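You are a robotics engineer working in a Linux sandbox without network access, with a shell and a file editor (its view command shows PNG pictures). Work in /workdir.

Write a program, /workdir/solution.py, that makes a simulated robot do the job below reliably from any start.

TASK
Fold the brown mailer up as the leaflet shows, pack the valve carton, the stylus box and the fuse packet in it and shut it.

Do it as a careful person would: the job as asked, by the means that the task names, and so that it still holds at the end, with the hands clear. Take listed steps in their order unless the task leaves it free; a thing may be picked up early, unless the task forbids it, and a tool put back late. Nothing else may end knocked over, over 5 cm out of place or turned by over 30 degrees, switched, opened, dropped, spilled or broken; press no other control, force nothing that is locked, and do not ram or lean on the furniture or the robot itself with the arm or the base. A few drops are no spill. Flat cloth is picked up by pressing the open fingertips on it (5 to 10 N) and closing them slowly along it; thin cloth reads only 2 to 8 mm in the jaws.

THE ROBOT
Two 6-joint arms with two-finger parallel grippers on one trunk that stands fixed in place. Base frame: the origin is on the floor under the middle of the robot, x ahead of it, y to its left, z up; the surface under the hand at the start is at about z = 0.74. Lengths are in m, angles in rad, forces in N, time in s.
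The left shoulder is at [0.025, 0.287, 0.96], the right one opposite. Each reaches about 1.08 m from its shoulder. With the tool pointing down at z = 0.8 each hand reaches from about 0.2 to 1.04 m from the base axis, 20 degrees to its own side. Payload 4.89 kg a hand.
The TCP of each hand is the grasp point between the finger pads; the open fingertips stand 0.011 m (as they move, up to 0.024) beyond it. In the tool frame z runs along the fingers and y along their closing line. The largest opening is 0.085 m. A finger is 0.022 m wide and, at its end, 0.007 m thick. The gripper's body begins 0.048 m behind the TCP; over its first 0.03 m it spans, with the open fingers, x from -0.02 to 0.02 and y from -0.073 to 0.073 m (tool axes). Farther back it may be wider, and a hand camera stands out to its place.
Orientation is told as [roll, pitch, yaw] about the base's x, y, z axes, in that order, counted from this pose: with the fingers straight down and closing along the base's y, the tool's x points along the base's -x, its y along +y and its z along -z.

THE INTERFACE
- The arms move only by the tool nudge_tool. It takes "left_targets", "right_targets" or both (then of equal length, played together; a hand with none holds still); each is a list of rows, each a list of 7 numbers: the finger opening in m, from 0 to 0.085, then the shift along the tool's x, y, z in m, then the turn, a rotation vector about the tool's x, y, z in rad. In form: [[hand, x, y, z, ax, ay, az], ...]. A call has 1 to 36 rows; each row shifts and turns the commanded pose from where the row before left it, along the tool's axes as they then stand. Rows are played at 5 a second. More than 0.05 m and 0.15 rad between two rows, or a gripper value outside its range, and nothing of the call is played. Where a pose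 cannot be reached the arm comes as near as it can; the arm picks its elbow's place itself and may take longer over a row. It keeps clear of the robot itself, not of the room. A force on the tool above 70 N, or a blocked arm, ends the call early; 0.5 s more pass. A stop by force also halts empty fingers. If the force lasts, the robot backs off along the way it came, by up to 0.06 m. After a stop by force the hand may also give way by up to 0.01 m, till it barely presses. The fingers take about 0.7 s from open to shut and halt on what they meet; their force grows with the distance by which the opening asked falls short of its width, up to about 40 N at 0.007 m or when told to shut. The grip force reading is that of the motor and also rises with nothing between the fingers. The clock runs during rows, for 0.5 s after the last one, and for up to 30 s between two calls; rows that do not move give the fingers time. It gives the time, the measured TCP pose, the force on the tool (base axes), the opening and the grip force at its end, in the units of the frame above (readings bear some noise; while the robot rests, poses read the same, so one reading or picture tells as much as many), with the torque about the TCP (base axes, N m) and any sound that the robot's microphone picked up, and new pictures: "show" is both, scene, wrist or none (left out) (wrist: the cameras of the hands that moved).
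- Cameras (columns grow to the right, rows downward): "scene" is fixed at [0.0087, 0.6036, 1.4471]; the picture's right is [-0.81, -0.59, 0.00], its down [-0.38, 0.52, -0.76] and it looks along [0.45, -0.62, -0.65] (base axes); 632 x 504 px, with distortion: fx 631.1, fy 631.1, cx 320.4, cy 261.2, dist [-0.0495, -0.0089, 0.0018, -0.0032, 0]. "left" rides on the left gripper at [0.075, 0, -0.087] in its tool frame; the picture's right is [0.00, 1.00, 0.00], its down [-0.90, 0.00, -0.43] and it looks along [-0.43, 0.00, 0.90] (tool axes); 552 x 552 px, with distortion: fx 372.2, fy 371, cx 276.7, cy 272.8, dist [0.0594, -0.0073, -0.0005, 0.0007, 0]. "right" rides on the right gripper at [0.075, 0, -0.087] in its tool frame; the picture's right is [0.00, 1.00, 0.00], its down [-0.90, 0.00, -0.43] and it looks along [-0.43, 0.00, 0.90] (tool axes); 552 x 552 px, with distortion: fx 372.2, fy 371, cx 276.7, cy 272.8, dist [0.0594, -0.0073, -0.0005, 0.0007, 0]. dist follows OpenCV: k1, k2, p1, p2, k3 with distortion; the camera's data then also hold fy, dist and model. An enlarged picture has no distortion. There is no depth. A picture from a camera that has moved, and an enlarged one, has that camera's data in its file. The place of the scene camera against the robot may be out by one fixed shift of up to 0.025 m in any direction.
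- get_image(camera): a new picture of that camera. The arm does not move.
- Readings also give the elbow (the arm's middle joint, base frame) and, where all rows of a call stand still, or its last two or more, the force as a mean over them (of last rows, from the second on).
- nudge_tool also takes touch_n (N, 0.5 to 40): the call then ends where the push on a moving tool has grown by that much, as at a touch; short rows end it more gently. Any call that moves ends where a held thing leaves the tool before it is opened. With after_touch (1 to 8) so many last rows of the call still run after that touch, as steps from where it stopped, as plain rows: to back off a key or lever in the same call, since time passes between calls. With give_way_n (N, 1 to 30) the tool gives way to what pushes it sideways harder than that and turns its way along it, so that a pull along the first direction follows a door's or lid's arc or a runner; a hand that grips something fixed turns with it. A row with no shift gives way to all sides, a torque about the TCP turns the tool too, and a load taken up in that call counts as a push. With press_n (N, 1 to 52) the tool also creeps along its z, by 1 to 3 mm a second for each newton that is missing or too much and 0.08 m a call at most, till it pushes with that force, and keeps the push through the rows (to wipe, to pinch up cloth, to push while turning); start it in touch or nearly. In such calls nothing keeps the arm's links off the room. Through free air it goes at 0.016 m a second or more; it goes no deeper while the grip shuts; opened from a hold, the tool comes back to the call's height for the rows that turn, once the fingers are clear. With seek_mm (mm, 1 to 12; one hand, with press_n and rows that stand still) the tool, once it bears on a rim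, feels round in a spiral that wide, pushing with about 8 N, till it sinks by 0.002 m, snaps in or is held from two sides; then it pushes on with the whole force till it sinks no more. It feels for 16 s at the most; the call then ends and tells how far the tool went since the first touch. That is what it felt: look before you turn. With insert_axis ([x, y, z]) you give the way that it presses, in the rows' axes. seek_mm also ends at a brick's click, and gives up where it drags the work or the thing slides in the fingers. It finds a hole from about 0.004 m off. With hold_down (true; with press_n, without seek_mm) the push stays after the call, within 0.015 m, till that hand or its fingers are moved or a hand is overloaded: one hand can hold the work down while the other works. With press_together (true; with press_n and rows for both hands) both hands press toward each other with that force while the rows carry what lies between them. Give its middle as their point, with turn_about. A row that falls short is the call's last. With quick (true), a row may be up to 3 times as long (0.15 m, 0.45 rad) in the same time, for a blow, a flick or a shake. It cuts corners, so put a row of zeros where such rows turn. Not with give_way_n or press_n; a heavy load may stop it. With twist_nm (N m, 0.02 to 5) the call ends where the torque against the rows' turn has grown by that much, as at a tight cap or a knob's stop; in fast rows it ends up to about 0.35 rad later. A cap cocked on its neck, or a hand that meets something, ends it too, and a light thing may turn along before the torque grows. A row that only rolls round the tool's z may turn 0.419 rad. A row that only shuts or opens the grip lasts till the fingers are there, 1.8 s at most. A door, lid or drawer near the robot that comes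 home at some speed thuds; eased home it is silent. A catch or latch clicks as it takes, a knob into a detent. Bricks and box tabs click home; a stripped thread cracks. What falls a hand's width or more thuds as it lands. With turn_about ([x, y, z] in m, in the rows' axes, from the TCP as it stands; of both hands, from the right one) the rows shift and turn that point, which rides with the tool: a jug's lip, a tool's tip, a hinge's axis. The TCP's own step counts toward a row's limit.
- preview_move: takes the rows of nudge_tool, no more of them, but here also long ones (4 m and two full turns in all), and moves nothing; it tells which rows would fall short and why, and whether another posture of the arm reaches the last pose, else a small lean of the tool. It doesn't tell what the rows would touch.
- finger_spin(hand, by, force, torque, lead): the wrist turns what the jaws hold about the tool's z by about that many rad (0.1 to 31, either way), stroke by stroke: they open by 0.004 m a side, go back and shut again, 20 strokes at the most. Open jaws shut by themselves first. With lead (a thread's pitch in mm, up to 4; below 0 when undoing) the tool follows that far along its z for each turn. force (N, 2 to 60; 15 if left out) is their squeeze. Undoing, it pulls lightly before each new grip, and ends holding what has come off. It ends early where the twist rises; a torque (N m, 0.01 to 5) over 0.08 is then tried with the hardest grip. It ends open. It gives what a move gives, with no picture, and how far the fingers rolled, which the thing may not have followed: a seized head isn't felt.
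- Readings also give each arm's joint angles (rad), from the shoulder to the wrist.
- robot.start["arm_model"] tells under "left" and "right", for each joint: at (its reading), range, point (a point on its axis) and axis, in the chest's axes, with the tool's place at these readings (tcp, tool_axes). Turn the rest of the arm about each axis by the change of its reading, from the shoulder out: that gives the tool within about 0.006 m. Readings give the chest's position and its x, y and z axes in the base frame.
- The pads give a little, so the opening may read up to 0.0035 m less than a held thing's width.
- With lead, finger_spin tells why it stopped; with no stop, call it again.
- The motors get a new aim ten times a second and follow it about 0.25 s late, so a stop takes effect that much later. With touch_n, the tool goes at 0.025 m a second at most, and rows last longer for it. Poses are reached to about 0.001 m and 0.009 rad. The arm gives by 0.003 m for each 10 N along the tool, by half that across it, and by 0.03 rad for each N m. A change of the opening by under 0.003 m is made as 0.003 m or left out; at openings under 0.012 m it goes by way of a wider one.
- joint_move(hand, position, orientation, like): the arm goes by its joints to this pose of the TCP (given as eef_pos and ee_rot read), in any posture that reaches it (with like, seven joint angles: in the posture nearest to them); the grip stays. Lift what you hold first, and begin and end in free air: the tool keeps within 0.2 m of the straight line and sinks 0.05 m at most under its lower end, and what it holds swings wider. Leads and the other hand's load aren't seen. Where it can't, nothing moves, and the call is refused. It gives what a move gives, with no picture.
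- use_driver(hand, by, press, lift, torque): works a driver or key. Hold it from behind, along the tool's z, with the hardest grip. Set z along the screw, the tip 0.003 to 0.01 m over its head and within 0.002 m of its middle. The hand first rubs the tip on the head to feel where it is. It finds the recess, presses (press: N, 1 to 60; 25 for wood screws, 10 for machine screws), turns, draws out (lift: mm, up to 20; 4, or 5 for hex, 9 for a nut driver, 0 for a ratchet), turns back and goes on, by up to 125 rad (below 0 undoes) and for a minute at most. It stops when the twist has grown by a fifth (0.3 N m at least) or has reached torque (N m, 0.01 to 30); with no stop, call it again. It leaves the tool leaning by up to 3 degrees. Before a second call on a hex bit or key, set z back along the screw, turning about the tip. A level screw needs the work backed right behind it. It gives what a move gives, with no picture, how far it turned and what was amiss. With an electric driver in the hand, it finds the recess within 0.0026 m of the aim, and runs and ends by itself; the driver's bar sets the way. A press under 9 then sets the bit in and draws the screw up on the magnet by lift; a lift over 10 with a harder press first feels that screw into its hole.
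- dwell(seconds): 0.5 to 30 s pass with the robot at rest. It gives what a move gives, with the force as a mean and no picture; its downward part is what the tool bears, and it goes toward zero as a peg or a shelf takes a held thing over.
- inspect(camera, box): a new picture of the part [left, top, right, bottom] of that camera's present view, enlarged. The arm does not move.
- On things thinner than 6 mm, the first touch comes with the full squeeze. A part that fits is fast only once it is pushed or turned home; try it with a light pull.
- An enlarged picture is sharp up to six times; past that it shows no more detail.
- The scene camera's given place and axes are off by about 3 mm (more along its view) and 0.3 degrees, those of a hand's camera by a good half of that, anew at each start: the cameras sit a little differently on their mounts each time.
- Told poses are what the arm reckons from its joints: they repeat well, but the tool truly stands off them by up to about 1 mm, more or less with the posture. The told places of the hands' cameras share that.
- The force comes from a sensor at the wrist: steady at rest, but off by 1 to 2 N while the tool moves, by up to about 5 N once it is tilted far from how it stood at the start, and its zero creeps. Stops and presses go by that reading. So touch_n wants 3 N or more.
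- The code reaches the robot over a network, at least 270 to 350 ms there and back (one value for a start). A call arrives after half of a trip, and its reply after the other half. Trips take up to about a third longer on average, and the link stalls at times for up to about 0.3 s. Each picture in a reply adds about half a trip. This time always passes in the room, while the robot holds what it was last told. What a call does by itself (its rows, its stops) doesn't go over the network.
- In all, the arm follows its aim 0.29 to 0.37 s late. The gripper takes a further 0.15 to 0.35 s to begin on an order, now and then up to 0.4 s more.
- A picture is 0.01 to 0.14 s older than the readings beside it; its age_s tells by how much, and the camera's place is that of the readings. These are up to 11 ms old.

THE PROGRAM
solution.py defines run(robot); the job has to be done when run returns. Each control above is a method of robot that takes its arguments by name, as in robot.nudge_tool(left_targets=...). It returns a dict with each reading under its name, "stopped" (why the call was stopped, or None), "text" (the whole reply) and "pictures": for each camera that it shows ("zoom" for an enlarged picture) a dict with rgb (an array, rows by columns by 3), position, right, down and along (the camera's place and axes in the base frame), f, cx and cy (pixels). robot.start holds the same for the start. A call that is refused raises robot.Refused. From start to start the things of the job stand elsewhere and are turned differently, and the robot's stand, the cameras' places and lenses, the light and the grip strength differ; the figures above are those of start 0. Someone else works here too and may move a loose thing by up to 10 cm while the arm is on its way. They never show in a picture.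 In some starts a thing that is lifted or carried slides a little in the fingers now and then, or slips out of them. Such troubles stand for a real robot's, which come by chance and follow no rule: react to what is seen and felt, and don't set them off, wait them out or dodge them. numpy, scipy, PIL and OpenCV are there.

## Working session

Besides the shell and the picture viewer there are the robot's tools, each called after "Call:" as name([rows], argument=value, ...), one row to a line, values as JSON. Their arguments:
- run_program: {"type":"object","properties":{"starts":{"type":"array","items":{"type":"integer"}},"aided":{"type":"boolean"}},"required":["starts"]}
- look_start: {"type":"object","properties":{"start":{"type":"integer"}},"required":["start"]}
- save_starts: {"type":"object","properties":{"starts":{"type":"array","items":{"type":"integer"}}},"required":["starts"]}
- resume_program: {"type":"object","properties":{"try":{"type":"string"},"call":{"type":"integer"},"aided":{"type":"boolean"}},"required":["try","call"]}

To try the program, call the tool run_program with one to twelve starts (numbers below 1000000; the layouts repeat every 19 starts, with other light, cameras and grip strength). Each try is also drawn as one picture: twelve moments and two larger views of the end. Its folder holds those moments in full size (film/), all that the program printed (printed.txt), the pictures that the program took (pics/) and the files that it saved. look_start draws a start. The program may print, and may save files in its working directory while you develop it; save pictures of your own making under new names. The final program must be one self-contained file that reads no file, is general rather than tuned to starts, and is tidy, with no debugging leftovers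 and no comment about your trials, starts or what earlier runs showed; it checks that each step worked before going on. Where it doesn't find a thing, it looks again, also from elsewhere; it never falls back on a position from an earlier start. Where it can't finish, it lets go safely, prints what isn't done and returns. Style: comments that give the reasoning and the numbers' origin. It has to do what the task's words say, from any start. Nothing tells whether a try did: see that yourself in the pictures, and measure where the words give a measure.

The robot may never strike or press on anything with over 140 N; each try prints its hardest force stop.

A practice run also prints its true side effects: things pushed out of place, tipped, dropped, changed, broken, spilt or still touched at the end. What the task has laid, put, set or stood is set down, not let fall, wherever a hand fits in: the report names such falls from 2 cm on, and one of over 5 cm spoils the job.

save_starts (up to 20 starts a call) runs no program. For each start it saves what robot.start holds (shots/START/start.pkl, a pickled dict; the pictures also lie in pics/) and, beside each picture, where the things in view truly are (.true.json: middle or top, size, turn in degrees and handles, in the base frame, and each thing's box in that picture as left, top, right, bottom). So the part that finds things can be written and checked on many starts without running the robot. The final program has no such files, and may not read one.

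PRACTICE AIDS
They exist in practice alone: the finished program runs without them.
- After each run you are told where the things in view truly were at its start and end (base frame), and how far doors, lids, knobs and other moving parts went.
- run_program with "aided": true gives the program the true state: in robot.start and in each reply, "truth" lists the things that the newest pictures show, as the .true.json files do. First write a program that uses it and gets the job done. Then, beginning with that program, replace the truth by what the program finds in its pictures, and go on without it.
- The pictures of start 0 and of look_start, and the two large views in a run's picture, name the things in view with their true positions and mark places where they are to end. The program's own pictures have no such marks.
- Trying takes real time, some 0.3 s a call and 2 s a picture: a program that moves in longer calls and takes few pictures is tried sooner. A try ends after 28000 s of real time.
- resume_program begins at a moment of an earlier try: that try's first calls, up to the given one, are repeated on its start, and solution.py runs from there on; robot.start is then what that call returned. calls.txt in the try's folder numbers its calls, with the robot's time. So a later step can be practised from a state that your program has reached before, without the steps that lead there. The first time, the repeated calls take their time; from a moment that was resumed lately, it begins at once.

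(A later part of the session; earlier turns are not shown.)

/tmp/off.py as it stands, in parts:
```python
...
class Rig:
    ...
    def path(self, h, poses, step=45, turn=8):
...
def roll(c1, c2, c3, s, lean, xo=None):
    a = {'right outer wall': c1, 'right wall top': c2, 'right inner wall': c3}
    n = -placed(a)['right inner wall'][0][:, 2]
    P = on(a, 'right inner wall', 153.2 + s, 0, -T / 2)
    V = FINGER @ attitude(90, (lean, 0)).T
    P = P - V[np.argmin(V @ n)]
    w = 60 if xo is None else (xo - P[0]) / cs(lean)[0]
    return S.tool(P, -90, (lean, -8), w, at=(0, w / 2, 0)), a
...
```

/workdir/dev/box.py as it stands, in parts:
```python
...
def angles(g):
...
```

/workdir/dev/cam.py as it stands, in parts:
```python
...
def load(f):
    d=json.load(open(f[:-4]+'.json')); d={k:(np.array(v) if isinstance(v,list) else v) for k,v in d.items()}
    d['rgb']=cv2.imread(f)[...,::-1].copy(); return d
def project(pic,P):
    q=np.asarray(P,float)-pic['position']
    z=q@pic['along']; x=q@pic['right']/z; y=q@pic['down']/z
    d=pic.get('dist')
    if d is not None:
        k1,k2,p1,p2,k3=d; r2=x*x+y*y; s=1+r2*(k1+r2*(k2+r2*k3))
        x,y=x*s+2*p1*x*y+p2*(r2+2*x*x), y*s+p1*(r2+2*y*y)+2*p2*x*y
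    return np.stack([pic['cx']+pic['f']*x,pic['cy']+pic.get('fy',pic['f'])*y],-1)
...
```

View /workdir/pics/t.png

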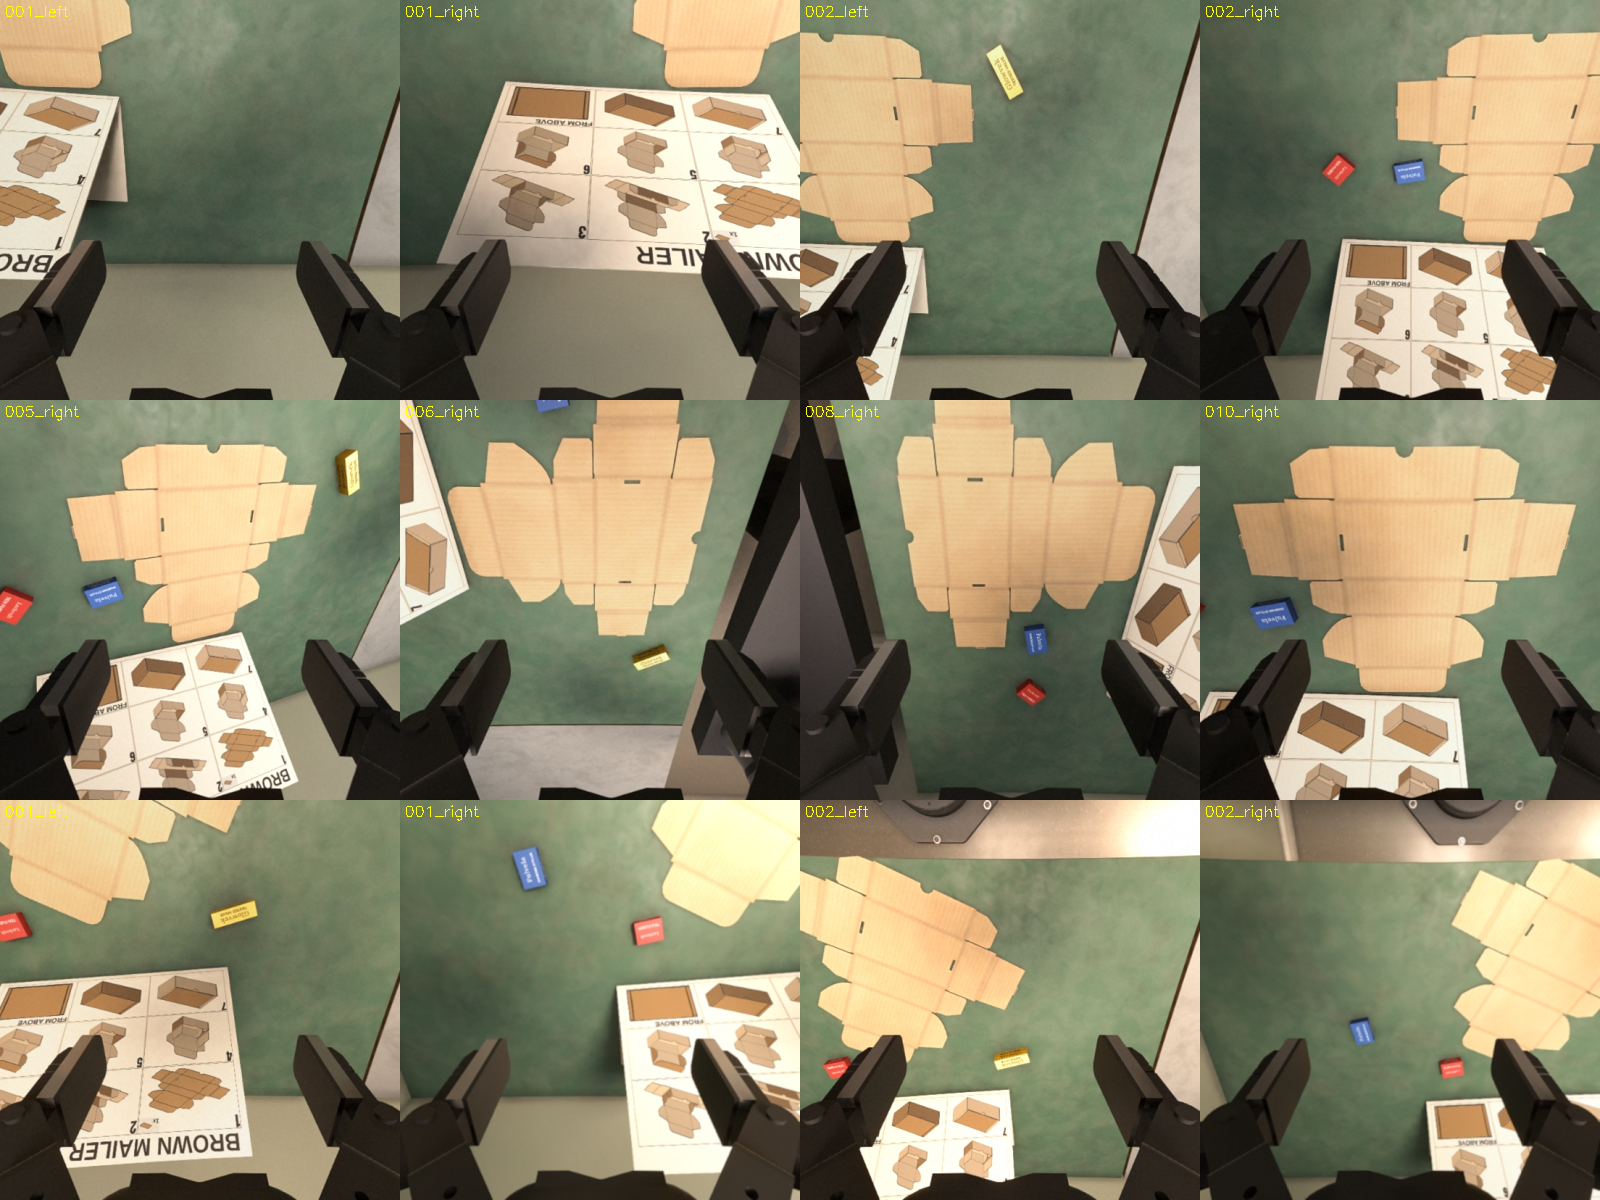

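```bash
cd /workdir; cat > /tmp/c.py <<'E'
import sys,json,glob,pickle,numpy as np,cv2
sys.path.insert(0,'dev'); from cam import *
for n in range(19):
    out=f'{n:2d} '
    for cam in ('left','right'):
        p=load(f'shots/{n}/pics/000_{cam}.png'); T=json.load(open(f'shots/{n}/pics/000_{cam}.true.json'))
        im=cv2.GaussianBlur(p['rgb'].astype(np.float32),(0,0),1)
        X,Y=np.meshgrid(np.arange(.45,.7,.01),np.arange(-.4,.4,.01)); px=project(p,np.stack([X,Y,0*X+.74],-1).reshape(-1,3)).round().astype(int)
        px=px[(px[:,0]>0)&(px[:,0]<551)&(px[:,1]>0)&(px[:,1]<320)]; c=im[px[:,1],px[:,0]]
        a=np.log(c[:,1]/c[:,0]); t=c[(c.max(1)<200)&(a>-0.05)&(c[:,2]<c[:,1])]; a=np.log(t[:,1]/t[:,0]); b=np.log(t[:,1]/t[:,2])
        k=c[(c[:,0]>200)&(c[:,0]>=c[:,1])&(c[:,2]<c[:,1]-10)]
        if len(t)>20: out+=f'| tab a {np.percentile(a,2):.2f} {np.median(a):.2f} b {np.median(b):.2f} '
        if len(k)>20: out+=f'card {np.median(k,0).astype(int)} '
    print(out)
L=pickle.load(open('runs/042_start18/log.pkl','rb'))
im=L[7]['pic']['rgb']; print(L[7]['tag'])
r=im[200]; i=np.argmax(r[:,0]>230); print(r[i-5:i+5].tolist())
i=551-np.argmax(r[::-1,0]>230); print(r[i-5:i+5].tolist())
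L=pickle.load(open('runs/042_start4/log.pkl','rb'))
im=L[7]['pic']['rgb']; r=im[:,240]; i=np.argmax(r[:,0]>220); print(r[i-6:i+4].tolist())
r=im[190]; i=np.argmax(r[:,0]>220); print(r[i-5:i+5].tolist())
E
python /tmp/c.py 2>&1 | grep -v Warn
```

```text
 0 | tab a 0.08 0.14 b 0.17 card [211 167 124] | tab a 0.09 0.16 b 0.19 card [210 169 125] 
 1 | tab a 0.06 0.14 b 0.26 card [229 187 131] | tab a 0.06 0.13 b 0.24 card [251 223 167] 
 2 | tab a 0.07 0.20 b 0.21 card [210 178 126] | tab a 0.01 0.08 b 0.26 card [254 254 203] 
 3 | tab a 0.03 0.11 b 0.26 card [242 189 130] | tab a -0.01 0.03 b 0.25 
 4 | tab a 0.06 0.13 b 0.23 card [212 176 128] | tab a 0.02 0.10 b 0.20 card [232 213 189] 
 5 | tab a 0.09 0.16 b 0.21 card [240 209 159] | tab a 0.06 0.12 b 0.21 
 6 | tab a 0.04 0.15 b 0.20 card [224 196 150] | tab a 0.08 0.13 b 0.18 card [254 219 208] 
 7 | tab a 0.05 0.10 b 0.28 card [253 216 154] | tab a -0.00 0.07 b 0.26 card [254 214 152] 
 8 | tab a -0.01 0.05 b 0.29 card [254 206 137] | tab a 0.04 0.13 b 0.23 card [214 183 135] 
 9 | tab a 0.01 0.07 b 0.27 card [254 235 160] | tab a 0.04 0.11 b 0.26 card [234 193 138] 
10 | tab a 0.01 0.08 b 0.29 card [227 175 116] | tab a 0.07 0.12 b 0.23 card [242 214 159] 
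11 | tab a -0.03 0.04 b 0.27 card [251 186 127] | tab a 0.02 0.08 b 0.21 card [231 184 137] 
12 | tab a 0.05 0.11 b 0.25 card [213 164 113] | tab a 0.03 0.10 b 0.21 
13 | tab a 0.04 0.13 b 0.25 card [248 215 157] | tab a -0.02 0.02 b 0.29 card [254 219 153] 
14 | tab a 0.01 0.07 b 0.31 card [207 155 100] | tab a -0.01 0.05 b 0.26 card [254 211 151] 
15 | tab a 0.04 0.11 b 0.28 card [254 253 178] | tab a 0.03 0.10 b 0.31 card [254 199 132] 
16 | tab a 0.04 0.11 b 0.24 card [205 172 124] | tab a 0.02 0.08 b 0.25 card [254 208 151] 
17 | tab a 0.08 0.15 b 0.21 card [253 211 155] | tab a 0.06 0.14 b 0.23 card [252 209 152] 
18 | tab a 0.02 0.07 b 0.28 card [251 216 157] | tab a 0.03 0.08 b 0.26 card [254 254 219] 
cal3
[[152, 133, 96], [184, 153, 110], [207, 167, 120], [220, 176, 127], [228, 181, 130], [231, 182, 130], [228, 179, 128], [222, 175, 125], [213, 167, 119], [196, 154, 107]]
[[255, 247, 188], [255, 247, 188], [255, 246, 188], [255, 244, 187], [255, 242, 186], [253, 239, 185], [229, 217, 167], [196, 189, 144], [170, 171, 129], [162, 166, 128]]
[[129, 140, 112], [128, 136, 109], [124, 132, 105], [124, 127, 99], [146, 138, 104], [202, 181, 139], [236, 203, 155], [243, 205, 152], [245, 203, 150], [243, 199, 148]]
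[[213, 170, 123], [215, 169, 122], [216, 170, 122], [217, 171, 122], [220, 172, 123], [222, 174, 125], [221, 173, 125], [218, 172, 122], [217, 170, 121], [220, 172, 124]]
```

```bash
cd /workdir; cat > dev/n_geo.py <<'E'
import re

import cv2
import numpy as np
from scipy.optimize import least_squares
from scipy.spatial.transform import Rotation as Rot

EX, EY, EZ = np.eye(3)
R0 = np.diag([-1.0, 1.0, -1.0])
HANDS = ('left', 'right')
TABLE = 740.0
T = 2.7


class Failed(Exception):
    """A step that cannot be finished; the text says which."""


def rot(axis, deg):
    return Rot.from_rotvec(np.radians(deg) * np.asarray(axis, float)).as_matrix()


def cs(deg):
    return np.cos(np.radians(deg)), np.sin(np.radians(deg))


def wrap(deg, period=360):
    return (deg + period / 2) % period - period / 2


def unit(v):
    return v / np.maximum(np.linalg.norm(v, axis=-1, keepdims=True), 1e-9)


def dot(a, b):
    return (a * b).sum(-1)


def reach(w):
    y = 37 - (85 - w) / 2
    return 11 + np.sqrt(57.5 ** 2 - y * y) - 44


def attitude(twist, lean):
    return Rot.from_rotvec([-lean[1], lean[0], 0], degrees=True).as_matrix() @ rot(EZ, twist) @ R0


def twist_lean(R):
    up = -R[:, 2]
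    lean = unit(up[:2]) * np.degrees(np.arctan2(np.hypot(*up[:2]), up[2]))
    spin = Rot.from_rotvec([lean[1], -lean[0], 0], degrees=True).as_matrix() @ R @ R0
    return np.degrees(np.arctan2(spin[1, 0], spin[0, 0])), lean


class Pose:
    def __init__(self, p, R, w):
        self.p, self.R, self.w = np.asarray(p, float), R, w

    def moved(self, d=0, w=None):
        return Pose(self.p + d, self.R, self.w if w is None else w)

    @property
    def tips(self):
        return self.p + self.R[:, 2] * reach(self.w)


class Frame:
    def __init__(self, x, y, yaw, k=1):
        self.o, self.yaw, self.k = np.array([x, y, TABLE], float), yaw, k
        self.M = rot(EZ, yaw) @ np.diag([k, 1.0, 1.0])
        self.near, self.far = ('right', 'left')[::k]

    def side(self, k):
        return Frame(*self.o[:2], self.yaw, k)

    def pt(self, p):
        return self.o + np.asarray(p, float) @ self.M.T

    def inv(self, P):
        return (np.asarray(P) - self.o) @ self.M

    def tool(self, p, cam=-90, lean=(0, 0), w=0.0, at=(0, 0, 0)):
        R = attitude(cam + 180, lean)
        tcp = np.asarray(p, float) - R @ (np.asarray(at, float) + [0, 0, reach(w)])
        return Pose(self.pt(tcp), self.M @ R @ np.diag([1.0, self.k, 1.0]), w)

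    def gaze(self, p, cam=-90, lean=(0, 0), away=320):
        return self.tool(p, cam, lean, 85, at=(-23, 0, away))


def mirrored(outline, kx, ky=1):
    return [(kx * x, ky * y) for x, y in outline]


def whole(half):
    return half + mirrored(half, -1)[::-1]


EAR = [(85, 55), (127.3, 55), (131.3, 59.3), (131.3, 92.3), (106, 106), (85, 107.5)]
WING = [(77, 112), (85, 112.7), (93, 116), (101, 121.5), (110, 131), (118, 141), (126, 153.5), (126, 185), (77, 203.3)]
PANELS = {
    'floor': (None, None, None, whole([(88.2, -51.5), (88.2, 51.5)])),
    'front wall': ('floor', (0, -51.5), -EX, whole([(85, -109.7), (85, -51.5)])),
    'back wall': ('floor', (0, 51.5), EX, whole([(85, 51.5), (85, 109.7)])),
    'lid': ('back wall', (0, 109.7), EX, whole([(77, 109.7), (77, 209.2)])),
    'tuck flap': ('lid', (0, 209.2), EX, whole([(73, 209.2), (73, 240), (71.3, 248.4), (66.5, 255.5), (59.4, 260.3), (51, 262)])),
}
for side_, k_ in (('left', -1), ('right', 1)):
    for name_, parent_, x_, outline_ in (
            ('front ear', 'front wall', 85, mirrored(EAR, 1, -1)),
            ('back ear', 'back wall', 85, EAR),
            ('outer wall', 'floor', 88.2, [(88.2, -53.5), (146.4, -53.5), (146.4, 53.5), (88.2, 53.5)]),
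            ('wall top', side_ + ' outer wall', 146.4, [(146.4, -49.8), (153.2, -49.5), (153.2, 49.5), (146.4, 49.8)]),
            ('inner wall', side_ + ' wall top', 153.2, [(153.2, -49.5), (209, -46.4), (209, 46.4), (153.2, 49.5)]),
            ('lid wing', 'lid', 77, WING)):
        PANELS[f'{side_} {name_}'] = (parent_, (k_ * x_, 0), -k_ * EY, mirrored(outline_, k_))
CREASES = list(PANELS)[1:]


def placed(angles):
    out = {'floor': (np.eye(3), EZ * T / 2)}
    for name in CREASES:
        parent, point, axis, _ = PANELS[name]
        (Rp, tp), R, p = out[parent], rot(axis, angles.get(name, 0.0)), np.array([*point, 0.0])
        out[name] = (Rp @ R, tp + Rp @ (p - R @ p))
    return out


def on(angles, name, x, y, z=0.0):
    R, t = placed(angles)[name]
    return R @ np.array([x, y, z], float) + t


def facing(angles, name):
    return -placed(angles)[name][0][:, 2]

E
cat > dev/n_see.py <<'E'

class View:
    """A hand camera's picture without its distortion."""

    def __init__(self, pic, hand):
        self.hand = hand
        self.K = np.array([[pic['f'], 0, pic['cx']], [0, pic['fy'], pic['cy']], [0, 0, 1]])
        self.told = np.array(pic['position']) * 1000, np.array([pic['right'], pic['down'], pic['along']])
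        self.rgb = cv2.GaussianBlur(cv2.undistort(np.float32(pic['rgb']), self.K, np.array(pic['dist'])), (0, 0), 0.7)
        r, g, b = np.moveaxis(self.rgb + 2, -1, 0)
        warm = np.log(r / g) + 0.3 * np.clip((r - 215) / 35, 0, 1)
        card = np.clip((warm - 0.05) / 0.08, 0, 1) * np.clip((np.log(r / b) - 0.1) / 0.08, 0, 1) * np.clip((r - 28) / 8, 0, 1)
        table = np.clip((0.1 - warm) / 0.06, 0, 1) * np.clip((np.log(g / b) - 0.04) / 0.06, 0, 1) * np.clip((g - 28) / 8, 0, 1)
        self.kind = np.dstack([card, table]).astype(np.float32)
        self.mount(np.zeros(6))

    def mount(self, error):
        eye, axes = self.told
        self.eye, self.axes = eye + error[:3] @ axes, rot(error[3:], 1).T @ axes
        return self

    def project(self, P):
        q = (P - self.eye) @ self.axes.T @ self.K.T
        return q[..., :2] / np.maximum(q[..., 2:], 1)

    def ground(self, px, z=TABLE):
        ray = np.concatenate([px, np.ones_like(px[..., :1])], -1) @ np.linalg.inv(self.K).T @ self.axes
        return self.eye + ray * (z - self.eye[2]) / np.minimum(ray[..., 2:], -0.05)


def sample(image, px):
    return cv2.remap(image, np.float32(px), None, cv2.INTER_LINEAR)


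def outline_points():
    """Points every 5 mm round each panel, and each panel's bounding planes."""
    points, planes = [], []
    for i, (_, _, _, outline) in enumerate(PANELS.values()):
        V = np.c_[outline, np.zeros(len(outline))]
        planes.append([(*EZ, T / 2), (*-EZ, T / 2)])
        for a, b in zip(V, np.roll(V, -1, 0)):
            out = unit(np.cross(b - a, EZ))
            out *= np.sign(out @ (a - V.mean(0)))
            planes[-1].append((*out, out @ a))
            n = round(np.linalg.norm(b - a) / 5)
            points += [(i, *(a + (b - a) * (j + 0.5) / n), *out) for j in range(n)]
    points = np.array(points)
    return points[:, 0].astype(int), points[:, 1:4], points[:, 4:], [np.array(p) for p in planes]


PANEL_OF, EDGE_AT, EDGE_OUT, PLANES = outline_points()
CARRIES = np.eye(len(PANELS), dtype=bool)
for i_, name_ in enumerate(CREASES, 1):
    CARRIES[:, i_] |= CARRIES[:, list(PANELS).index(PANELS[name_][0])]


def edges(view, F, angles):
    """The card's edges that this view should show."""
    parts = [(F.M @ R, F.pt(t)) for R, t in placed(angles).values()]
    R, t = (np.array(v)[PANEL_OF] for v in zip(*parts))
    P, out = np.einsum('nij,nj->ni', R, EDGE_AT) + t, np.einsum('nij,nj->ni', R, EDGE_OUT)
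    face = R[:, :, 2] * np.sign(dot(R[:, :, 2], view.eye - P))[:, None]
    P = P + face * T / 2
    ray = P - view.eye
    across = unit(np.cross(np.cross(out, face), ray))
    across *= np.sign(dot(across, out))[:, None]
    length = np.linalg.norm(ray, axis=1)
    beside = unit(ray + across * length[:, None] * 0.008)
    hit = np.full(len(P), np.inf)
    for i, ((Ri, ti), planes) in enumerate(zip(parts, PLANES)):
        rate = beside @ Ri @ planes[:, :3].T + 1e-12
        at = (planes[:, 3] - planes[:, :3] @ ((view.eye - ti) @ Ri)) / rate
        enter, leave = np.where(rate < 0, at, 0).max(1), np.where(rate > 0, at, np.inf).min(1)
        hit = np.where((enter < leave) & (PANEL_OF != i), np.minimum(hit, enter), hit)
    px = view.project(P)
    keep = (hit > length + 10) & (np.abs(px - 275.5) < 268).all(1)
    step = view.project(P + across) - px
    along = unit(view.project(P + np.cross(out, face)) - px)
    normal = along[:, ::-1] * [1, -1]
    normal *= np.sign(dot(normal, step))[:, None]
    gain = across * dot(normal, step)[:, None]
    return P[keep], px[keep], normal[keep], gain[keep], np.isinf(hit)[keep], PANEL_OF[keep], parts


def match(view, px, normal, skyline, span):
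    """How far (px) along its normal each edge is really seen, whether it is, and whether it could be."""
    u = np.arange(-span - 3, span + 4.0)
    at = px[:, None] + normal[:, None] * u[:, None]
    rgb, kind = sample(view.rgb, at), sample(view.kind, at)
    contrast = np.abs(rgb[:, 2:] - rgb[:, :-2]).sum(-1) / np.sqrt(rgb[:, 1:-1].sum(-1) + 30)
    beyond = np.where(skyline[:, None], kind[:, 6:, 1], kind[:, 6:, 0])
    peak = contrast[:, 2:-2]
    crest = (peak >= contrast[:, 1:-3]) & (peak >= contrast[:, 3:-1])
    score = crest * np.minimum(peak, 5) * kind[:, :-6, 0] * beyond * (1 - 0.5 * (u[3:-3] / span) ** 2)
    j, n = score.argmax(1), np.arange(len(px))
    a, b, c = (contrast[n, j + d] for d in (1, 2, 3))
    shift = u[j + 3] + np.clip(0.5 * (c - a) / np.maximum(2 * b - a - c, 1e-6), -0.5, 0.5)
    clear = np.minimum(kind[:, span].sum(1), kind[:, span + 6].sum(1)) > 0.6
    return shift, score[n, j] > np.where(skyline, 0.5, 1.0), clear


class Shape:
    """Where the mailer lies and how far each crease is folded."""

    def __init__(self, F, angles):
        self.F, self.angles = F, {name: angles.get(name, 0.0) for name in CREASES}

    def __getitem__(self, name):
        return self.angles[name]


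def refine(views, guess, slack, spans=(12, 12, 8, 5, 3, 3, 2), error=None):
    """Gauss-Newton on the edges. slack: how far (deg) each crease may be from the guess."""
    start = np.r_[guess.F.o[:2], guess.F.yaw, [guess[n] for n in CREASES], np.zeros(6)]
    sigma = np.r_[20, 20, 10, [slack.get(n, 0.3) for n in CREASES], np.full(6, 1e-4) if error is None else error]
    s = start.copy()
    for span in spans:
        shape = Shape(Frame(*s[:3]), dict(zip(CREASES, s[3:])))
        H, b = np.diag(sigma ** -2), (start - s) / sigma ** 2
        shape.found, shape.missed = np.zeros((2, len(PANELS)))
        for view in views:
            if error is not None:
                view.mount(s[-6:])
            P, px, normal, gain, skyline, panel, parts = edges(view, shape.F, shape.angles)
            if not len(P):
                continue
            shift, found, clear = match(view, px, normal, skyline, span)
            turn = lambda axis, point: np.radians(dot(gain, np.cross(axis, P - point)))
            J = [gain[:, 0], gain[:, 1], turn(EZ, shape.F.o)]
            for i, name in enumerate(CREASES, 1):
                (R, t), (_, point, axis, _) = parts[i], PANELS[name]
                J.append(turn(R @ axis, R @ [*point, 0] + t) * CARRIES[i, panel])
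            J = np.array(J + [-gain @ a for a in view.axes] + [-turn(a, view.eye) for a in view.axes])
            weight = found * np.where(skyline, 1, 0.3) / (1 + (shift / (0.35 * span)) ** 2)
            H, b = H + J * weight @ J.T, b + J @ (weight * shift)
            np.add.at(shape.found, panel, found)
            np.add.at(shape.missed, panel, clear & ~found)
        s += np.linalg.solve(H, b)
    shape.F, shape.angles, shape.error = Frame(*s[:3]), dict(zip(CREASES, s[3:])), s[-6:]
    shape.score = shape.found.sum() - shape.missed.sum()
    return shape


def search(views, guess, span, turn):
    """The shift (up to span) and turn of this shape that best puts card inside its outline and table outside."""
    steps = np.arange(-span, span + 1, 10)
    shifts = np.stack(np.meshgrid(steps, steps, 0), -1).reshape(-1, 1, 3)
    best = (-np.inf, guess.F)
    for yaw in guess.F.yaw + np.arange(-turn, turn + 1, 5):
        F, total = Frame(*guess.F.o[:2], yaw), np.zeros(len(shifts))
        for view in views:
            P, _, _, gain, skyline, _, _ = edges(view, F, guess.angles)
            P, out = P[skyline][::3], 9 * unit(gain[skyline][::3])
            if len(P):
                inside, outside = (sample(view.kind, view.project(P + d + shifts)) for d in (-out, out))
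                total += (inside[..., 0] * outside[..., 1]).sum(1)
        best = max(best, (total.max(), Frame(*(F.o + shifts[total.argmax(), 0])[:2], yaw)), key=lambda c: c[0])
    return Shape(best[1], guess.angles)

E
cat > dev/n_dbg.py <<'E'

import pickle
PIV = {'front wall': (0, -51.5), 'back wall': (0, 51.5), 'lid': (0, 109.7), 'tuck flap': (0, 209.2)}
for side, k in (('left', -1), ('right', 1)):
    PIV.update({side + ' front ear': (85 * k, -81.3), side + ' back ear': (85 * k, 81.3), side + ' outer wall': (88.2 * k, 0), side + ' wall top': (146.4 * k, 0),
                side + ' inner wall': (153.2 * k, 0), side + ' lid wing': (77 * k, 157.8)})
SH = {'left': 'L', 'right': 'R', 'front': 'f', 'back': 'b', 'outer': 'out', 'inner': 'in', 'wall': '', 'top': 'top', 'ear': 'e', 'lid': 'lid', 'wing': 'w', 'tuck': 'tuck', 'flap': ''}
short = lambda n: ''.join(SH[w] for w in n.split()).replace('lidw', 'w')

def true_shape(truth, seen):
    ang = {n[13:]: t['now'] for n, t in truth.items() if 'now' in t}
    m = seen.get('brown mailer') or truth['brown mailer']
    A, B = [np.zeros(2)], [np.array(m['centre'][:2]) * 1000]
    for n, t in seen.items():
        if 'now' in t:
            par = PANELS[n[13:]][0]; chain = True
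            while par != 'floor':
                chain &= 'brown mailer ' + par in seen or abs(ang.get(par, 0)) < 0.3
                par = PANELS[par][0]
            if chain:
                A.append(on(ang, n[13:], *PIV[n[13:]])[:2]); B.append(np.array(t['pivot'][:2]) * 1000)
    A, B = np.array(A), np.array(B)
    a, b = A - A.mean(0), B - B.mean(0)
    yaw = np.degrees(np.arctan2((a[:, 0] * b[:, 1] - a[:, 1] * b[:, 0]).sum(), (a * b).sum())) if len(A) > 3 else m['yaw']
    o = B.mean(0) - rot(EZ, yaw)[:2, :2] @ A.mean(0)
    return Shape(Frame(*o, yaw), ang)

def off(shape, true):
    d = true.F.inv(shape.F.o)
    return f'{d[0]:+.1f},{d[1]:+.1f},{wrap(shape.F.yaw - true.F.yaw):+.1f}'

def draw(view, shape, s=2, span=2):
    im = cv2.resize(view.rgb[..., ::-1], None, fx=s, fy=s, interpolation=cv2.INTER_CUBIC).clip(0, 255).astype(np.uint8)
    P, px, normal, gain, sky, panel, _ = edges(view, shape.F, shape.angles)
    shift, found, clear = match(view, px, normal, sky, span)
    for p, k, f, c in zip(px, sky, found, clear):
        cv2.circle(im, tuple(int(v * 16) for v in (p + 0.5) * s - 0.5), 24, ((255, 0, 0) if k else (255, 255, 0)) if f else (0, 0, 255) if c else (255, 0, 255), -1, cv2.LINE_AA, 4)
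    return im
E
cat > dev/noff.sh <<'E'
#!/bin/bash
cd /workdir; cat dev/n_geo.py dev/n_see.py dev/n_dbg.py - > /tmp/noff.py; python /tmp/noff.py
E
chmod +x dev/noff.sh; dev/noff.sh <<'E'
import time
np.set_printoptions(precision=2,suppress=True,linewidth=200)
for n in (1,4,7,9,15,18):
    L=pickle.load(open(f'runs/042_start{n}/log.pkl','rb'))
    truth={}
    for l in L: truth.update(l['truth'])
    tr=true_shape(truth,truth)
    V=[View(l['pic'],l['hand']) for l in L]
    t=time.time()
    r=search(V[:4],Shape(Frame(480,0,0),{}),200,180); t1=time.time()-t
    s=refine(V[:4],r,{})
    print(n,'search',off(r,tr),f'{t1:.1f}s fit',off(s,tr),s.found.sum(),s.missed.sum())
    for Vh in (V[4:8],V[8:12]):
        raw=[off(refine([v],s,{}),tr) for v in Vh]
        t=time.time(); c=refine(Vh,s,{},error=np.r_[2,2,2,.2,.2,.2]); t=time.time()-t
        print('   raw',raw,'cal',off(c,tr),c.error,[off(refine([v],s,{}),tr) for v in Vh],f'{t:.1f}s')
    if n==18: cv2.imwrite('pics/t.png',np.hstack([draw(V[4],c,1.5),draw(V[9],c,1.5)]))
E
```

```text
1 search +1.3,+3.0,+0.9 3.3s fit -1.8,-1.1,+0.0 614.0 63.0
   raw ['-1.5,-1.4,-0.1', '+0.8,-2.2,-0.0', '-0.2,+0.2,+0.0', '-1.1,-1.5,-0.1'] cal +0.3,-0.7,+0.0 [ 1.23  0.13  2.37  0.09  0.01 -0.06] ['+0.2,-0.6,-0.0', '+0.3,-0.7,+0.1', '+0.1,-0.6,+0.1', '+0.5,-0.7,+0.0'] 0.1s
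   raw ['-2.9,-1.0,-0.2', '-0.7,+1.9,-0.2', '-0.1,-2.5,-0.2', '-2.9,-0.5,-0.3'] cal -0.6,-0.2,-0.1 [ 0.19  1.11  1.71  0.08  0.24 -0.01] ['-0.8,-0.4,-0.1', '-0.4,-0.2,-0.1', '-0.6,-0.2,-0.1', '-0.6,-0.2,-0.1'] 0.1s
4 search +2.0,-0.6,+0.5 3.2s fit -2.5,-1.8,-0.4 524.0 90.0
   raw ['-1.7,-3.3,+0.3', '+1.3,-4.7,+0.2', '-1.6,+0.8,+0.1', '-2.9,-3.1,+0.2'] cal -0.1,-1.8,+0.2 [-2.21  0.09  2.33 -0.05 -0.05 -0.04] ['+0.3,-1.9,+0.3', '-0.1,-1.8,+0.3', '-0.3,-1.7,+0.1', '-0.2,-1.8,+0.2'] 0.1s
   raw ['-0.5,+0.4,-0.1', '+0.9,+0.8,-0.0', '+0.4,-0.6,+0.0', '+0.4,+0.6,+0.0'] cal +1.0,+0.3,+0.1 [-1.15 -0.79  2.17  0.06  0.06 -0.08] ['+1.1,+0.1,+0.0', '+0.8,+0.3,+0.1', '+0.9,+0.4,+0.1', '+1.1,+0.4,+0.1'] 0.1s
7 search +4.1,+7.3,+1.9 3.2s fit +1.4,+1.2,+0.0 503.0 41.0
   raw ['+2.2,+1.3,+0.1', '-0.5,+1.4,+0.1', '+2.5,-1.1,-0.1', '+2.7,+1.5,+0.1'] cal +1.1,-0.1,-0.1 [ 2.39  0.63 -1.79  0.06 -0.1   0.18] ['+1.0,-0.3,-0.1', '+1.0,+0.0,-0.1', '+1.1,+0.1,-0.2', '+1.2,+0.0,-0.1'] 0.1s
   raw ['-0.5,+1.7,-0.2', '-0.3,-0.0,-0.2', '-2.7,+0.8,-0.1', '-0.9,+1.2,-0.1'] cal -1.3,+0.3,-0.0 [-0.57  0.49 -0.22  0.14  0.21 -0.05] ['-0.9,+0.4,-0.1', '-1.5,+0.4,-0.0', '-1.4,+0.3,+0.0', '-1.3,+0.3,+0.0'] 0.1s
9 search -4.6,+3.4,+0.7 3.2s fit -1.1,-0.1,+0.1 845.0 54.0
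   raw ['-2.0,+0.4,-0.0', '+0.5,-1.5,-0.1', '-0.0,+3.1,-0.1', '-1.3,+0.6,-0.1'] cal +0.5,+0.8,-0.0 [-0.61  0.27 -1.    0.12 -0.14 -0.1 ] ['+0.5,+0.7,+0.1', '+0.3,+0.7,-0.0', '+0.4,+0.9,-0.0', '+0.8,+0.8,+0.0'] 0.1s
   raw ['-0.8,-0.7,-0.1', '-0.8,-0.3,-0.0', '+0.0,-0.7,+0.0', '-0.4,-0.8,+0.0'] cal -0.3,-0.3,+0.0 [-0.53  0.28  1.63  0.09  0.02 -0.02] ['-0.2,-0.2,-0.0', '-0.5,-0.4,+0.0', '-0.3,-0.3,+0.0', '-0.3,-0.3,+0.1'] 0.1s
15 search +1.7,+1.4,+0.0 3.1s fit +0.6,+0.7,-0.3 488.0 21.0
   raw ['+2.0,-0.4,+0.3', '-0.5,-0.0,+0.1', '+0.9,-2.0,+0.1', '+1.4,-0.5,+0.2'] cal +0.3,-0.9,+0.1 [ 2.1  -0.31  2.21  0.11 -0.15  0.08] ['+0.4,-0.9,+0.2', '+0.1,-0.8,+0.1', '+0.0,-0.9,-0.0', '+0.3,-0.9,+0.1'] 0.1s
   raw ['+1.4,+1.9,+0.0', '+0.4,-1.0,+0.1', '-1.1,+2.8,+0.2', '+1.4,+2.0,+0.2'] cal -0.3,+1.0,-0.0 [ 1.12 -1.54  1.04 -0.08  0.06  0.21] ['-0.1,+1.0,-0.1', '-0.5,+1.0,-0.1', '-0.2,+1.1,+0.0', '-0.4,+1.1,-0.0'] 0.1s
18 search -3.0,-2.7,-0.8 3.2s fit +1.3,-0.6,+0.3 634.0 87.0
   raw ['-2.2,+0.6,+0.0', '-3.3,-1.4,+0.0', '-0.9,-0.7,-0.2', '-2.0,+0.7,-0.1'] cal -1.7,-1.1,+0.0 [ 0.83  0.06 -3.42  0.04 -0.03 -0.08] ['-1.4,-1.0,+0.1', '-1.7,-1.1,+0.1', '-2.2,-1.1,-0.0', '-1.9,-1.0,+0.0'] 0.1s
   raw ['+2.5,-0.6,+0.2', '-1.5,-1.3,+0.2', '+1.7,+2.5,+0.3', '+1.5,-1.4,+0.3'] cal -0.0,+0.6,-0.1 [-0.24  2.5   0.54  0.05  0.07  0.34] ['+0.1,+1.0,-0.2', '-0.2,+0.5,-0.1', '-0.0,+0.7,-0.1', '-0.3,+0.4,-0.1'] 0.1s
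```

```bash
cd /workdir; dev/noff.sh <<'E'
import glob,json
np.set_printoptions(precision=2,suppress=True,linewidth=200)
print({(t['name'],tuple(t['size']),tuple(t['foot_top_z'])) for f in glob.glob('shots/*/pics/*.true.json') for t in json.load(open(f)) if 'foot_top_z' in t and 'now' not in t})
tiles=[]
for n in (1,4,7,9,15,18):
    L=pickle.load(open(f'runs/042_start{n}/log.pkl','rb'))
    truth={}
    for l in L: truth.update(l['truth'])
    t=truth['mailer leaflet'] if 'mailer leaflet' in truth else None
    print(n,t and (t['centre'],t['yaw']))
    row=[]
    for name in ('valve carton','stylus box','fuse packet'):
        c=np.array(truth[name]['centre'])*1000; k=0
        for l in L:
            v=View(l['pic'],l['hand']); p=v.project(c).astype(int)
            if 45<p[0]<507 and 45<p[1]<330 and k<(6 if name[0]=='v' else 3):
                row.append(v.rgb[p[1]-40:p[1]+40,p[0]-40:p[0]+40,::-1]); k+=1
                if name[0]=='v': print('   v',np.median(v.rgb[p[1]-5:p[1]+5,p[0]-5:p[0]+5].reshape(-1,3),0).astype(int),end='')
    if t:
        c=np.array(t['centre'])*1000; Fl=Frame(c[0],c[1],t['yaw'])
        for l in L[:4]:
            v=View(l['pic'],l['hand']); p=v.project(Fl.pt([[x,-94,6] for x in (-150,0,150)])).astype(int)
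            print(' leaf',[v.rgb[y,x].astype(int).tolist() for x,y in p if 0<x<552 and 0<y<330],end='')
    print()
    row+=[np.zeros((80,80,3),np.float32)]*(12-len(row)); tiles.append(np.hstack(row))
cv2.imwrite('pics/t2.png',cv2.resize(np.vstack(tiles),None,fx=1.3,fy=1.3))
E
```

```text
set()
1 ([0.865, -0.006, 0.873], -101.0)
   v [222 203 115]   v [119  93  18] leaf [[167, 157, 139], [203, 190, 163], [202, 192, 164]] leaf [[187, 175, 155], [187, 179, 155], [138, 139, 116]] leaf [] leaf []
4 ([0.73, -0.148, 0.873], -93.0)
   v [237 222 139]   v [109  78  16] leaf [[212, 204, 181]] leaf [[254, 251, 226], [253, 235, 209], [208, 186, 162]] leaf [] leaf []
7 ([0.79, -0.019, 0.873], -79.0)
   v [227 182  77]   v [229 201  96] leaf [[168, 166, 134], [214, 198, 166]] leaf [[253, 252, 216], [253, 236, 201], [250, 226, 190]] leaf [] leaf []
9 None
   v [254 252 107]   v [115  91  32]   v [253 254 216]
15 ([0.774, -0.069, 0.873], -93.0)
   v [250 243 129]   v [247 191  52] leaf [[183, 174, 142], [164, 158, 127]] leaf [[253, 229, 187], [251, 226, 185], [242, 210, 171]] leaf [] leaf []
18 ([0.881, 0.048, 0.873], -85.0)
   v [225 189  86]   v [197 154  59]   v [235 216 149] leaf [[212, 187, 160], [234, 211, 180], [240, 224, 196]] leaf [[239, 236, 208], [252, 251, 227]] leaf [] leaf [][ WARN:0@2.046] global loadsave.cpp:1063 imwrite_ Unsupported depth image for selected encoder is fallbacked to CV_8U.
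```

View /workdir/pics/t2.png

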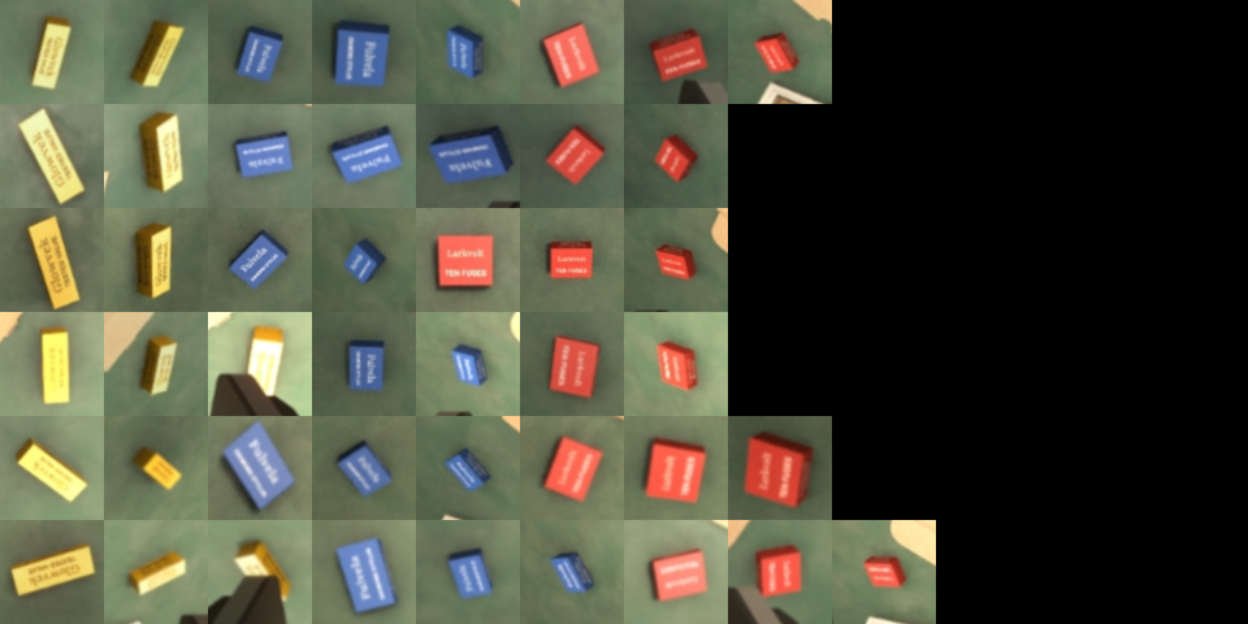

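```bash
cd /workdir; cat > dev/n_things.py <<'E'

SIZES = {'valve carton': (72, 24, 24), 'stylus box': (52, 36, 18), 'fuse packet': (46, 38, 17)}
CUBE = np.array([(x, y, z) for x in (-0.5, 0.5) for y in (-0.5, 0.5) for z in (0, 1)])
COMPASS = np.array(cs(np.arange(0, 360, 15)))


class Item:
    def __init__(self, x, y, yaw, size):
        self.at, self.yaw, self.size = np.array([x, y]), wrap(yaw, 180), size

    def frame(self):
        """Its long side lies along this frame's Y, as it will in the mailer."""
        return Frame(*self.at, self.yaw - 90)


def tint(view, name):
    r, g, b = np.log(np.moveaxis(view.rgb + 4, -1, 0))
    if name == 'stylus box':
        return (b - g > 0.04) & (b - r > 0.15)
    if name == 'fuse packet':
        return (r - g > 0.25) & (r - g > 2 * (g - b))
    return (g - b - 1.2 * (r - g) > 0.38) & (r - g > -0.02)


def cover(view, shape):
    """The pixels that the mailer covers."""
    mask = np.zeros(view.rgb.shape[:2], np.uint8)
    for name, (R, t) in placed(shape.angles).items():
        corners = np.array([(x, y, z) for x, y in PANELS[name][3] for z in (-T, T)]) @ R.T + t
        cv2.fillConvexPoly(mask, cv2.convexHull(np.int32(view.project(shape.F.pt(corners)).round())), 1)
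    return cv2.dilate(mask, np.ones((7, 7))) > 0


def spot_item(views, name, shape):
    """The box of this size and colour that best explains a patch lying on the table, or None."""
    a, b, c = SIZES[name]
    best, least = None, 2.0
    for view in views:
        seed = tint(view, name)
        mask = (seed | (view.kind[..., 0] > 0.5)) & ~cover(view, shape) if name == 'valve carton' else seed
        mask = cv2.morphologyEx(np.uint8(mask), cv2.MORPH_CLOSE, np.ones((3, 3)))
        mask = cv2.morphologyEx(mask, cv2.MORPH_OPEN, np.ones((3, 3)))
        _, labels, stats, middles = cv2.connectedComponentsWithStats(mask)
        for i in np.flatnonzero(stats[1:, 4] > 200) + 1:
            patch, middle = labels == i, view.ground(middles[i], TABLE + c / 2)
            scale = (middle - view.eye) @ view.axes[2] / view.K[0, 0]
            if not 0.5 * b * c < stats[i, 4] * scale ** 2 < 3 * a * b or seed[patch].mean() < 0.1:
                continue
            ring = cv2.dilate(np.uint8(patch), np.ones((13, 13))) > cv2.dilate(np.uint8(patch), np.ones((7, 7)))
            if view.kind[ring, 1].mean() < 0.35:
                continue
            extent = (np.argwhere(patch)[:, ::-1] @ COMPASS).max(0) + 0.2
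            for size, doubt in (((a, b, c), 0), ((a, c, b), 0.6), ((b, c, a), 0.6)):
                def misfit(s):
                    corners = Frame(*s).pt(CUBE * size)
                    return ((view.project(corners) @ COMPASS).max(0) - extent) * scale
                for yaw in (0, 60, 120):
                    fit = least_squares(misfit, [*middle[:2], yaw], diff_step=1e-4, max_nfev=30)
                    error = np.sqrt(np.mean(fit.fun ** 2)) + doubt
                    if error < least:
                        best, least = Item(*fit.x, size), error
    if best: best.error = least
    return best


GRID = np.stack(np.meshgrid(np.arange(100, 1100, 5), np.arange(-700, 700, 5), TABLE, indexing='ij'), -1)[:, :, 0]


def map_room(views, blank, items):
    """How far each grid point is from anything but bare table, the blank and the items; and the leaflet's points."""
    green, paper = np.zeros((2, *GRID.shape[:2]), bool)
    for view in views:
        r, g, b = np.moveaxis(sample(view.rgb, view.project(GRID)), -1, 0)
        known = sample(np.uint8(cover(view, blank)), view.project(GRID)) > 0
        green |= known | (g > r) & (g > 1.1 * b) & (r < 230) & (g > 35)
        paper |= (r >= g) & (r > 130)
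    for item in items:
        green |= np.linalg.norm(GRID[..., :2] - item.at, axis=-1) < 55
    paper = cv2.morphologyEx(np.uint8(paper & ~green), cv2.MORPH_CLOSE, np.ones((3, 3)))
    paper = cv2.morphologyEx(paper, cv2.MORPH_OPEN, np.ones((5, 5)))
    ahead = (GRID[..., 0] > blank.F.o[0] + 100) & (np.abs(GRID[..., 1]) < 420)
    _, labels, stats, _ = cv2.connectedComponentsWithStats(paper * np.uint8(ahead))
    leaflet = np.isin(labels, np.flatnonzero(stats[1:, 4] > 400) + 1)
    green = cv2.morphologyEx(np.uint8(green), cv2.MORPH_CLOSE, np.ones((5, 5))) & ~leaflet
    return 5 * cv2.distanceTransform(np.pad(green, 1), cv2.DIST_L2, 5)[1:-1, 1:-1], GRID[leaflet]

E
sed -i 's#dev/n_see.py#dev/n_see.py dev/n_things.py#' dev/noff.sh
dev/noff.sh <<'E'
import time
np.set_printoptions(precision=1,suppress=True,linewidth=200)
tiles=[]
for n in (1,4,7,9,15,18):
    L=pickle.load(open(f'runs/042_start{n}/log.pkl','rb'))
    truth={}
    for l in L: truth.update(l['truth'])
    tr=true_shape(truth,truth); V=[View(l['pic'],l['hand']) for l in L]
    items=[]; t0=time.time()
    for name in SIZES:
        c=np.array(truth[name]['centre'][:2])*1000; out=f'{n} {name[:5]} '
        for v in V:
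            it=spot_item([v],name,tr)
            p=v.project(np.r_[c,750])
            if it: out+=f"[{np.linalg.norm(it.at-c):.0f} {wrap(it.yaw-truth[name]['yaw'],180):.0f} e{it.error:.1f}{'' if it.size==SIZES[name] else ' SIDE'}] "
            elif 30<p[0]<520 and 30<p[1]<310: out+='MISS '
        print(out); items.append(spot_item(V[:4],name,tr))
    free,leaf=map_room(V[:4],tr,items)
    t=truth.get('mailer leaflet')
    if t:
        Fl=Frame(*np.array(t['centre'][:2])*1000,t['yaw']); q=Fl.inv(leaf); print('  leaflet',q.min(0),q.max(0),time.time()-t0)
    im=np.dstack([np.clip(free,0,100)*2]*3).astype(np.uint8); im[free>70,1]=255
    im[((leaf[:,0]-100)/5).astype(int),((leaf[:,1]+700)/5).astype(int)]=(0,0,255); tiles.append(im[::-1,::-1])
cv2.imwrite('pics/t2.png',np.vstack([np.hstack(tiles[:3]),np.hstack(tiles[3:])]))
E
```

```text
1 valve [3 -2 e1.0] [2 2 e1.0] [2 -0 e0.7] [4 1 e1.4] [3 0 e1.9] 
1 stylu MISS [3 3 e1.3] [3 1 e0.6] [3 1 e0.7] [7 -1 e0.8] [3 -0 e0.9] 
1 fuse  [2 -0 e0.9] [4 2 e1.9] [3 1 e1.7] [2 -2 e1.2] [7 -2 e1.9] [2 -3 e1.6] 
  leaflet [-236.3  -92.6    0. ] [211.4 263.7   0. ] 1.1621472835540771
4 valve [2 0 e1.1] [5 0 e0.9] [5 1 e1.9] [2 -0 e0.8] 
4 stylu [4 -0 e1.0] [3 1 e1.0] [2 -1 e0.7] [3 -0 e0.6] [2 0 e0.9] [4 -0 e0.7] [2 -1 e0.7] 
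4 fuse  [4 -1 e1.1] [2 0 e1.0] [2 -1 e1.3] [5 -0 e1.2] 
  leaflet [-581.3  -98.5    0. ] [257.5 378.5   0. ] 0.7172787189483643
7 valve [3 -0 e0.6] [4 -1 e0.5] [3 -2 e0.9] [3 -1 e0.4] [3 -0 e0.9] 
7 stylu [3 -1 e1.2] [1 2 e1.3] [4 -0 e1.2] [3 -1 e1.4] [2 -1 e1.4] 
7 fuse  [3 1 e0.7] [4 0 e1.6] [3 1 e1.7] 
  leaflet [-384.   -97.3    0. ] [334.  382.2   0. ] 0.6819360256195068
9 valve [2 -1 e0.8] [2 2 e1.9] [3 -1 e1.4] [2 -2 e1.9] 
9 stylu [2 1 e1.2] [0 -2 e1.5] [0 -3 e1.4] 
9 fuse  [3 1 e1.0] [3 0 e1.4] [3 -0 e1.9] MISS 
15 valve [3 2 e0.8] [2 -1 e1.5] [3 -2 e1.3] [2 2 e0.6] [2 -0 e0.9] 
15 stylu [2 0 e0.9] [1 1 e1.3] [5 -1 e1.6] 
15 fuse  [1 0 e1.0] [2 1 e1.5] [2 -1 e1.9] [2 1 e1.3] [5 -1 e1.9] [4 1 e1.5] 
  leaflet [-500.1  -97.     0. ] [296.1 336.1   0. ] 0.7361328601837158
18 valve [3 0 e1.0] [7 -1 e1.0] [5 -4 e1.3] 
18 stylu [3 -2 e0.9] [2 1 e1.4] [5 -3 e1.5] [2 -4 e1.5] [4 -3 e1.7] 
18 fuse  [2 -1 e1.7] [4 -2 e1.8] MISS [5 0 e1.8] 
  leaflet [-233.3  -96.6    0. ] [212.8 235.1   0. ] 1.0334336757659912
```

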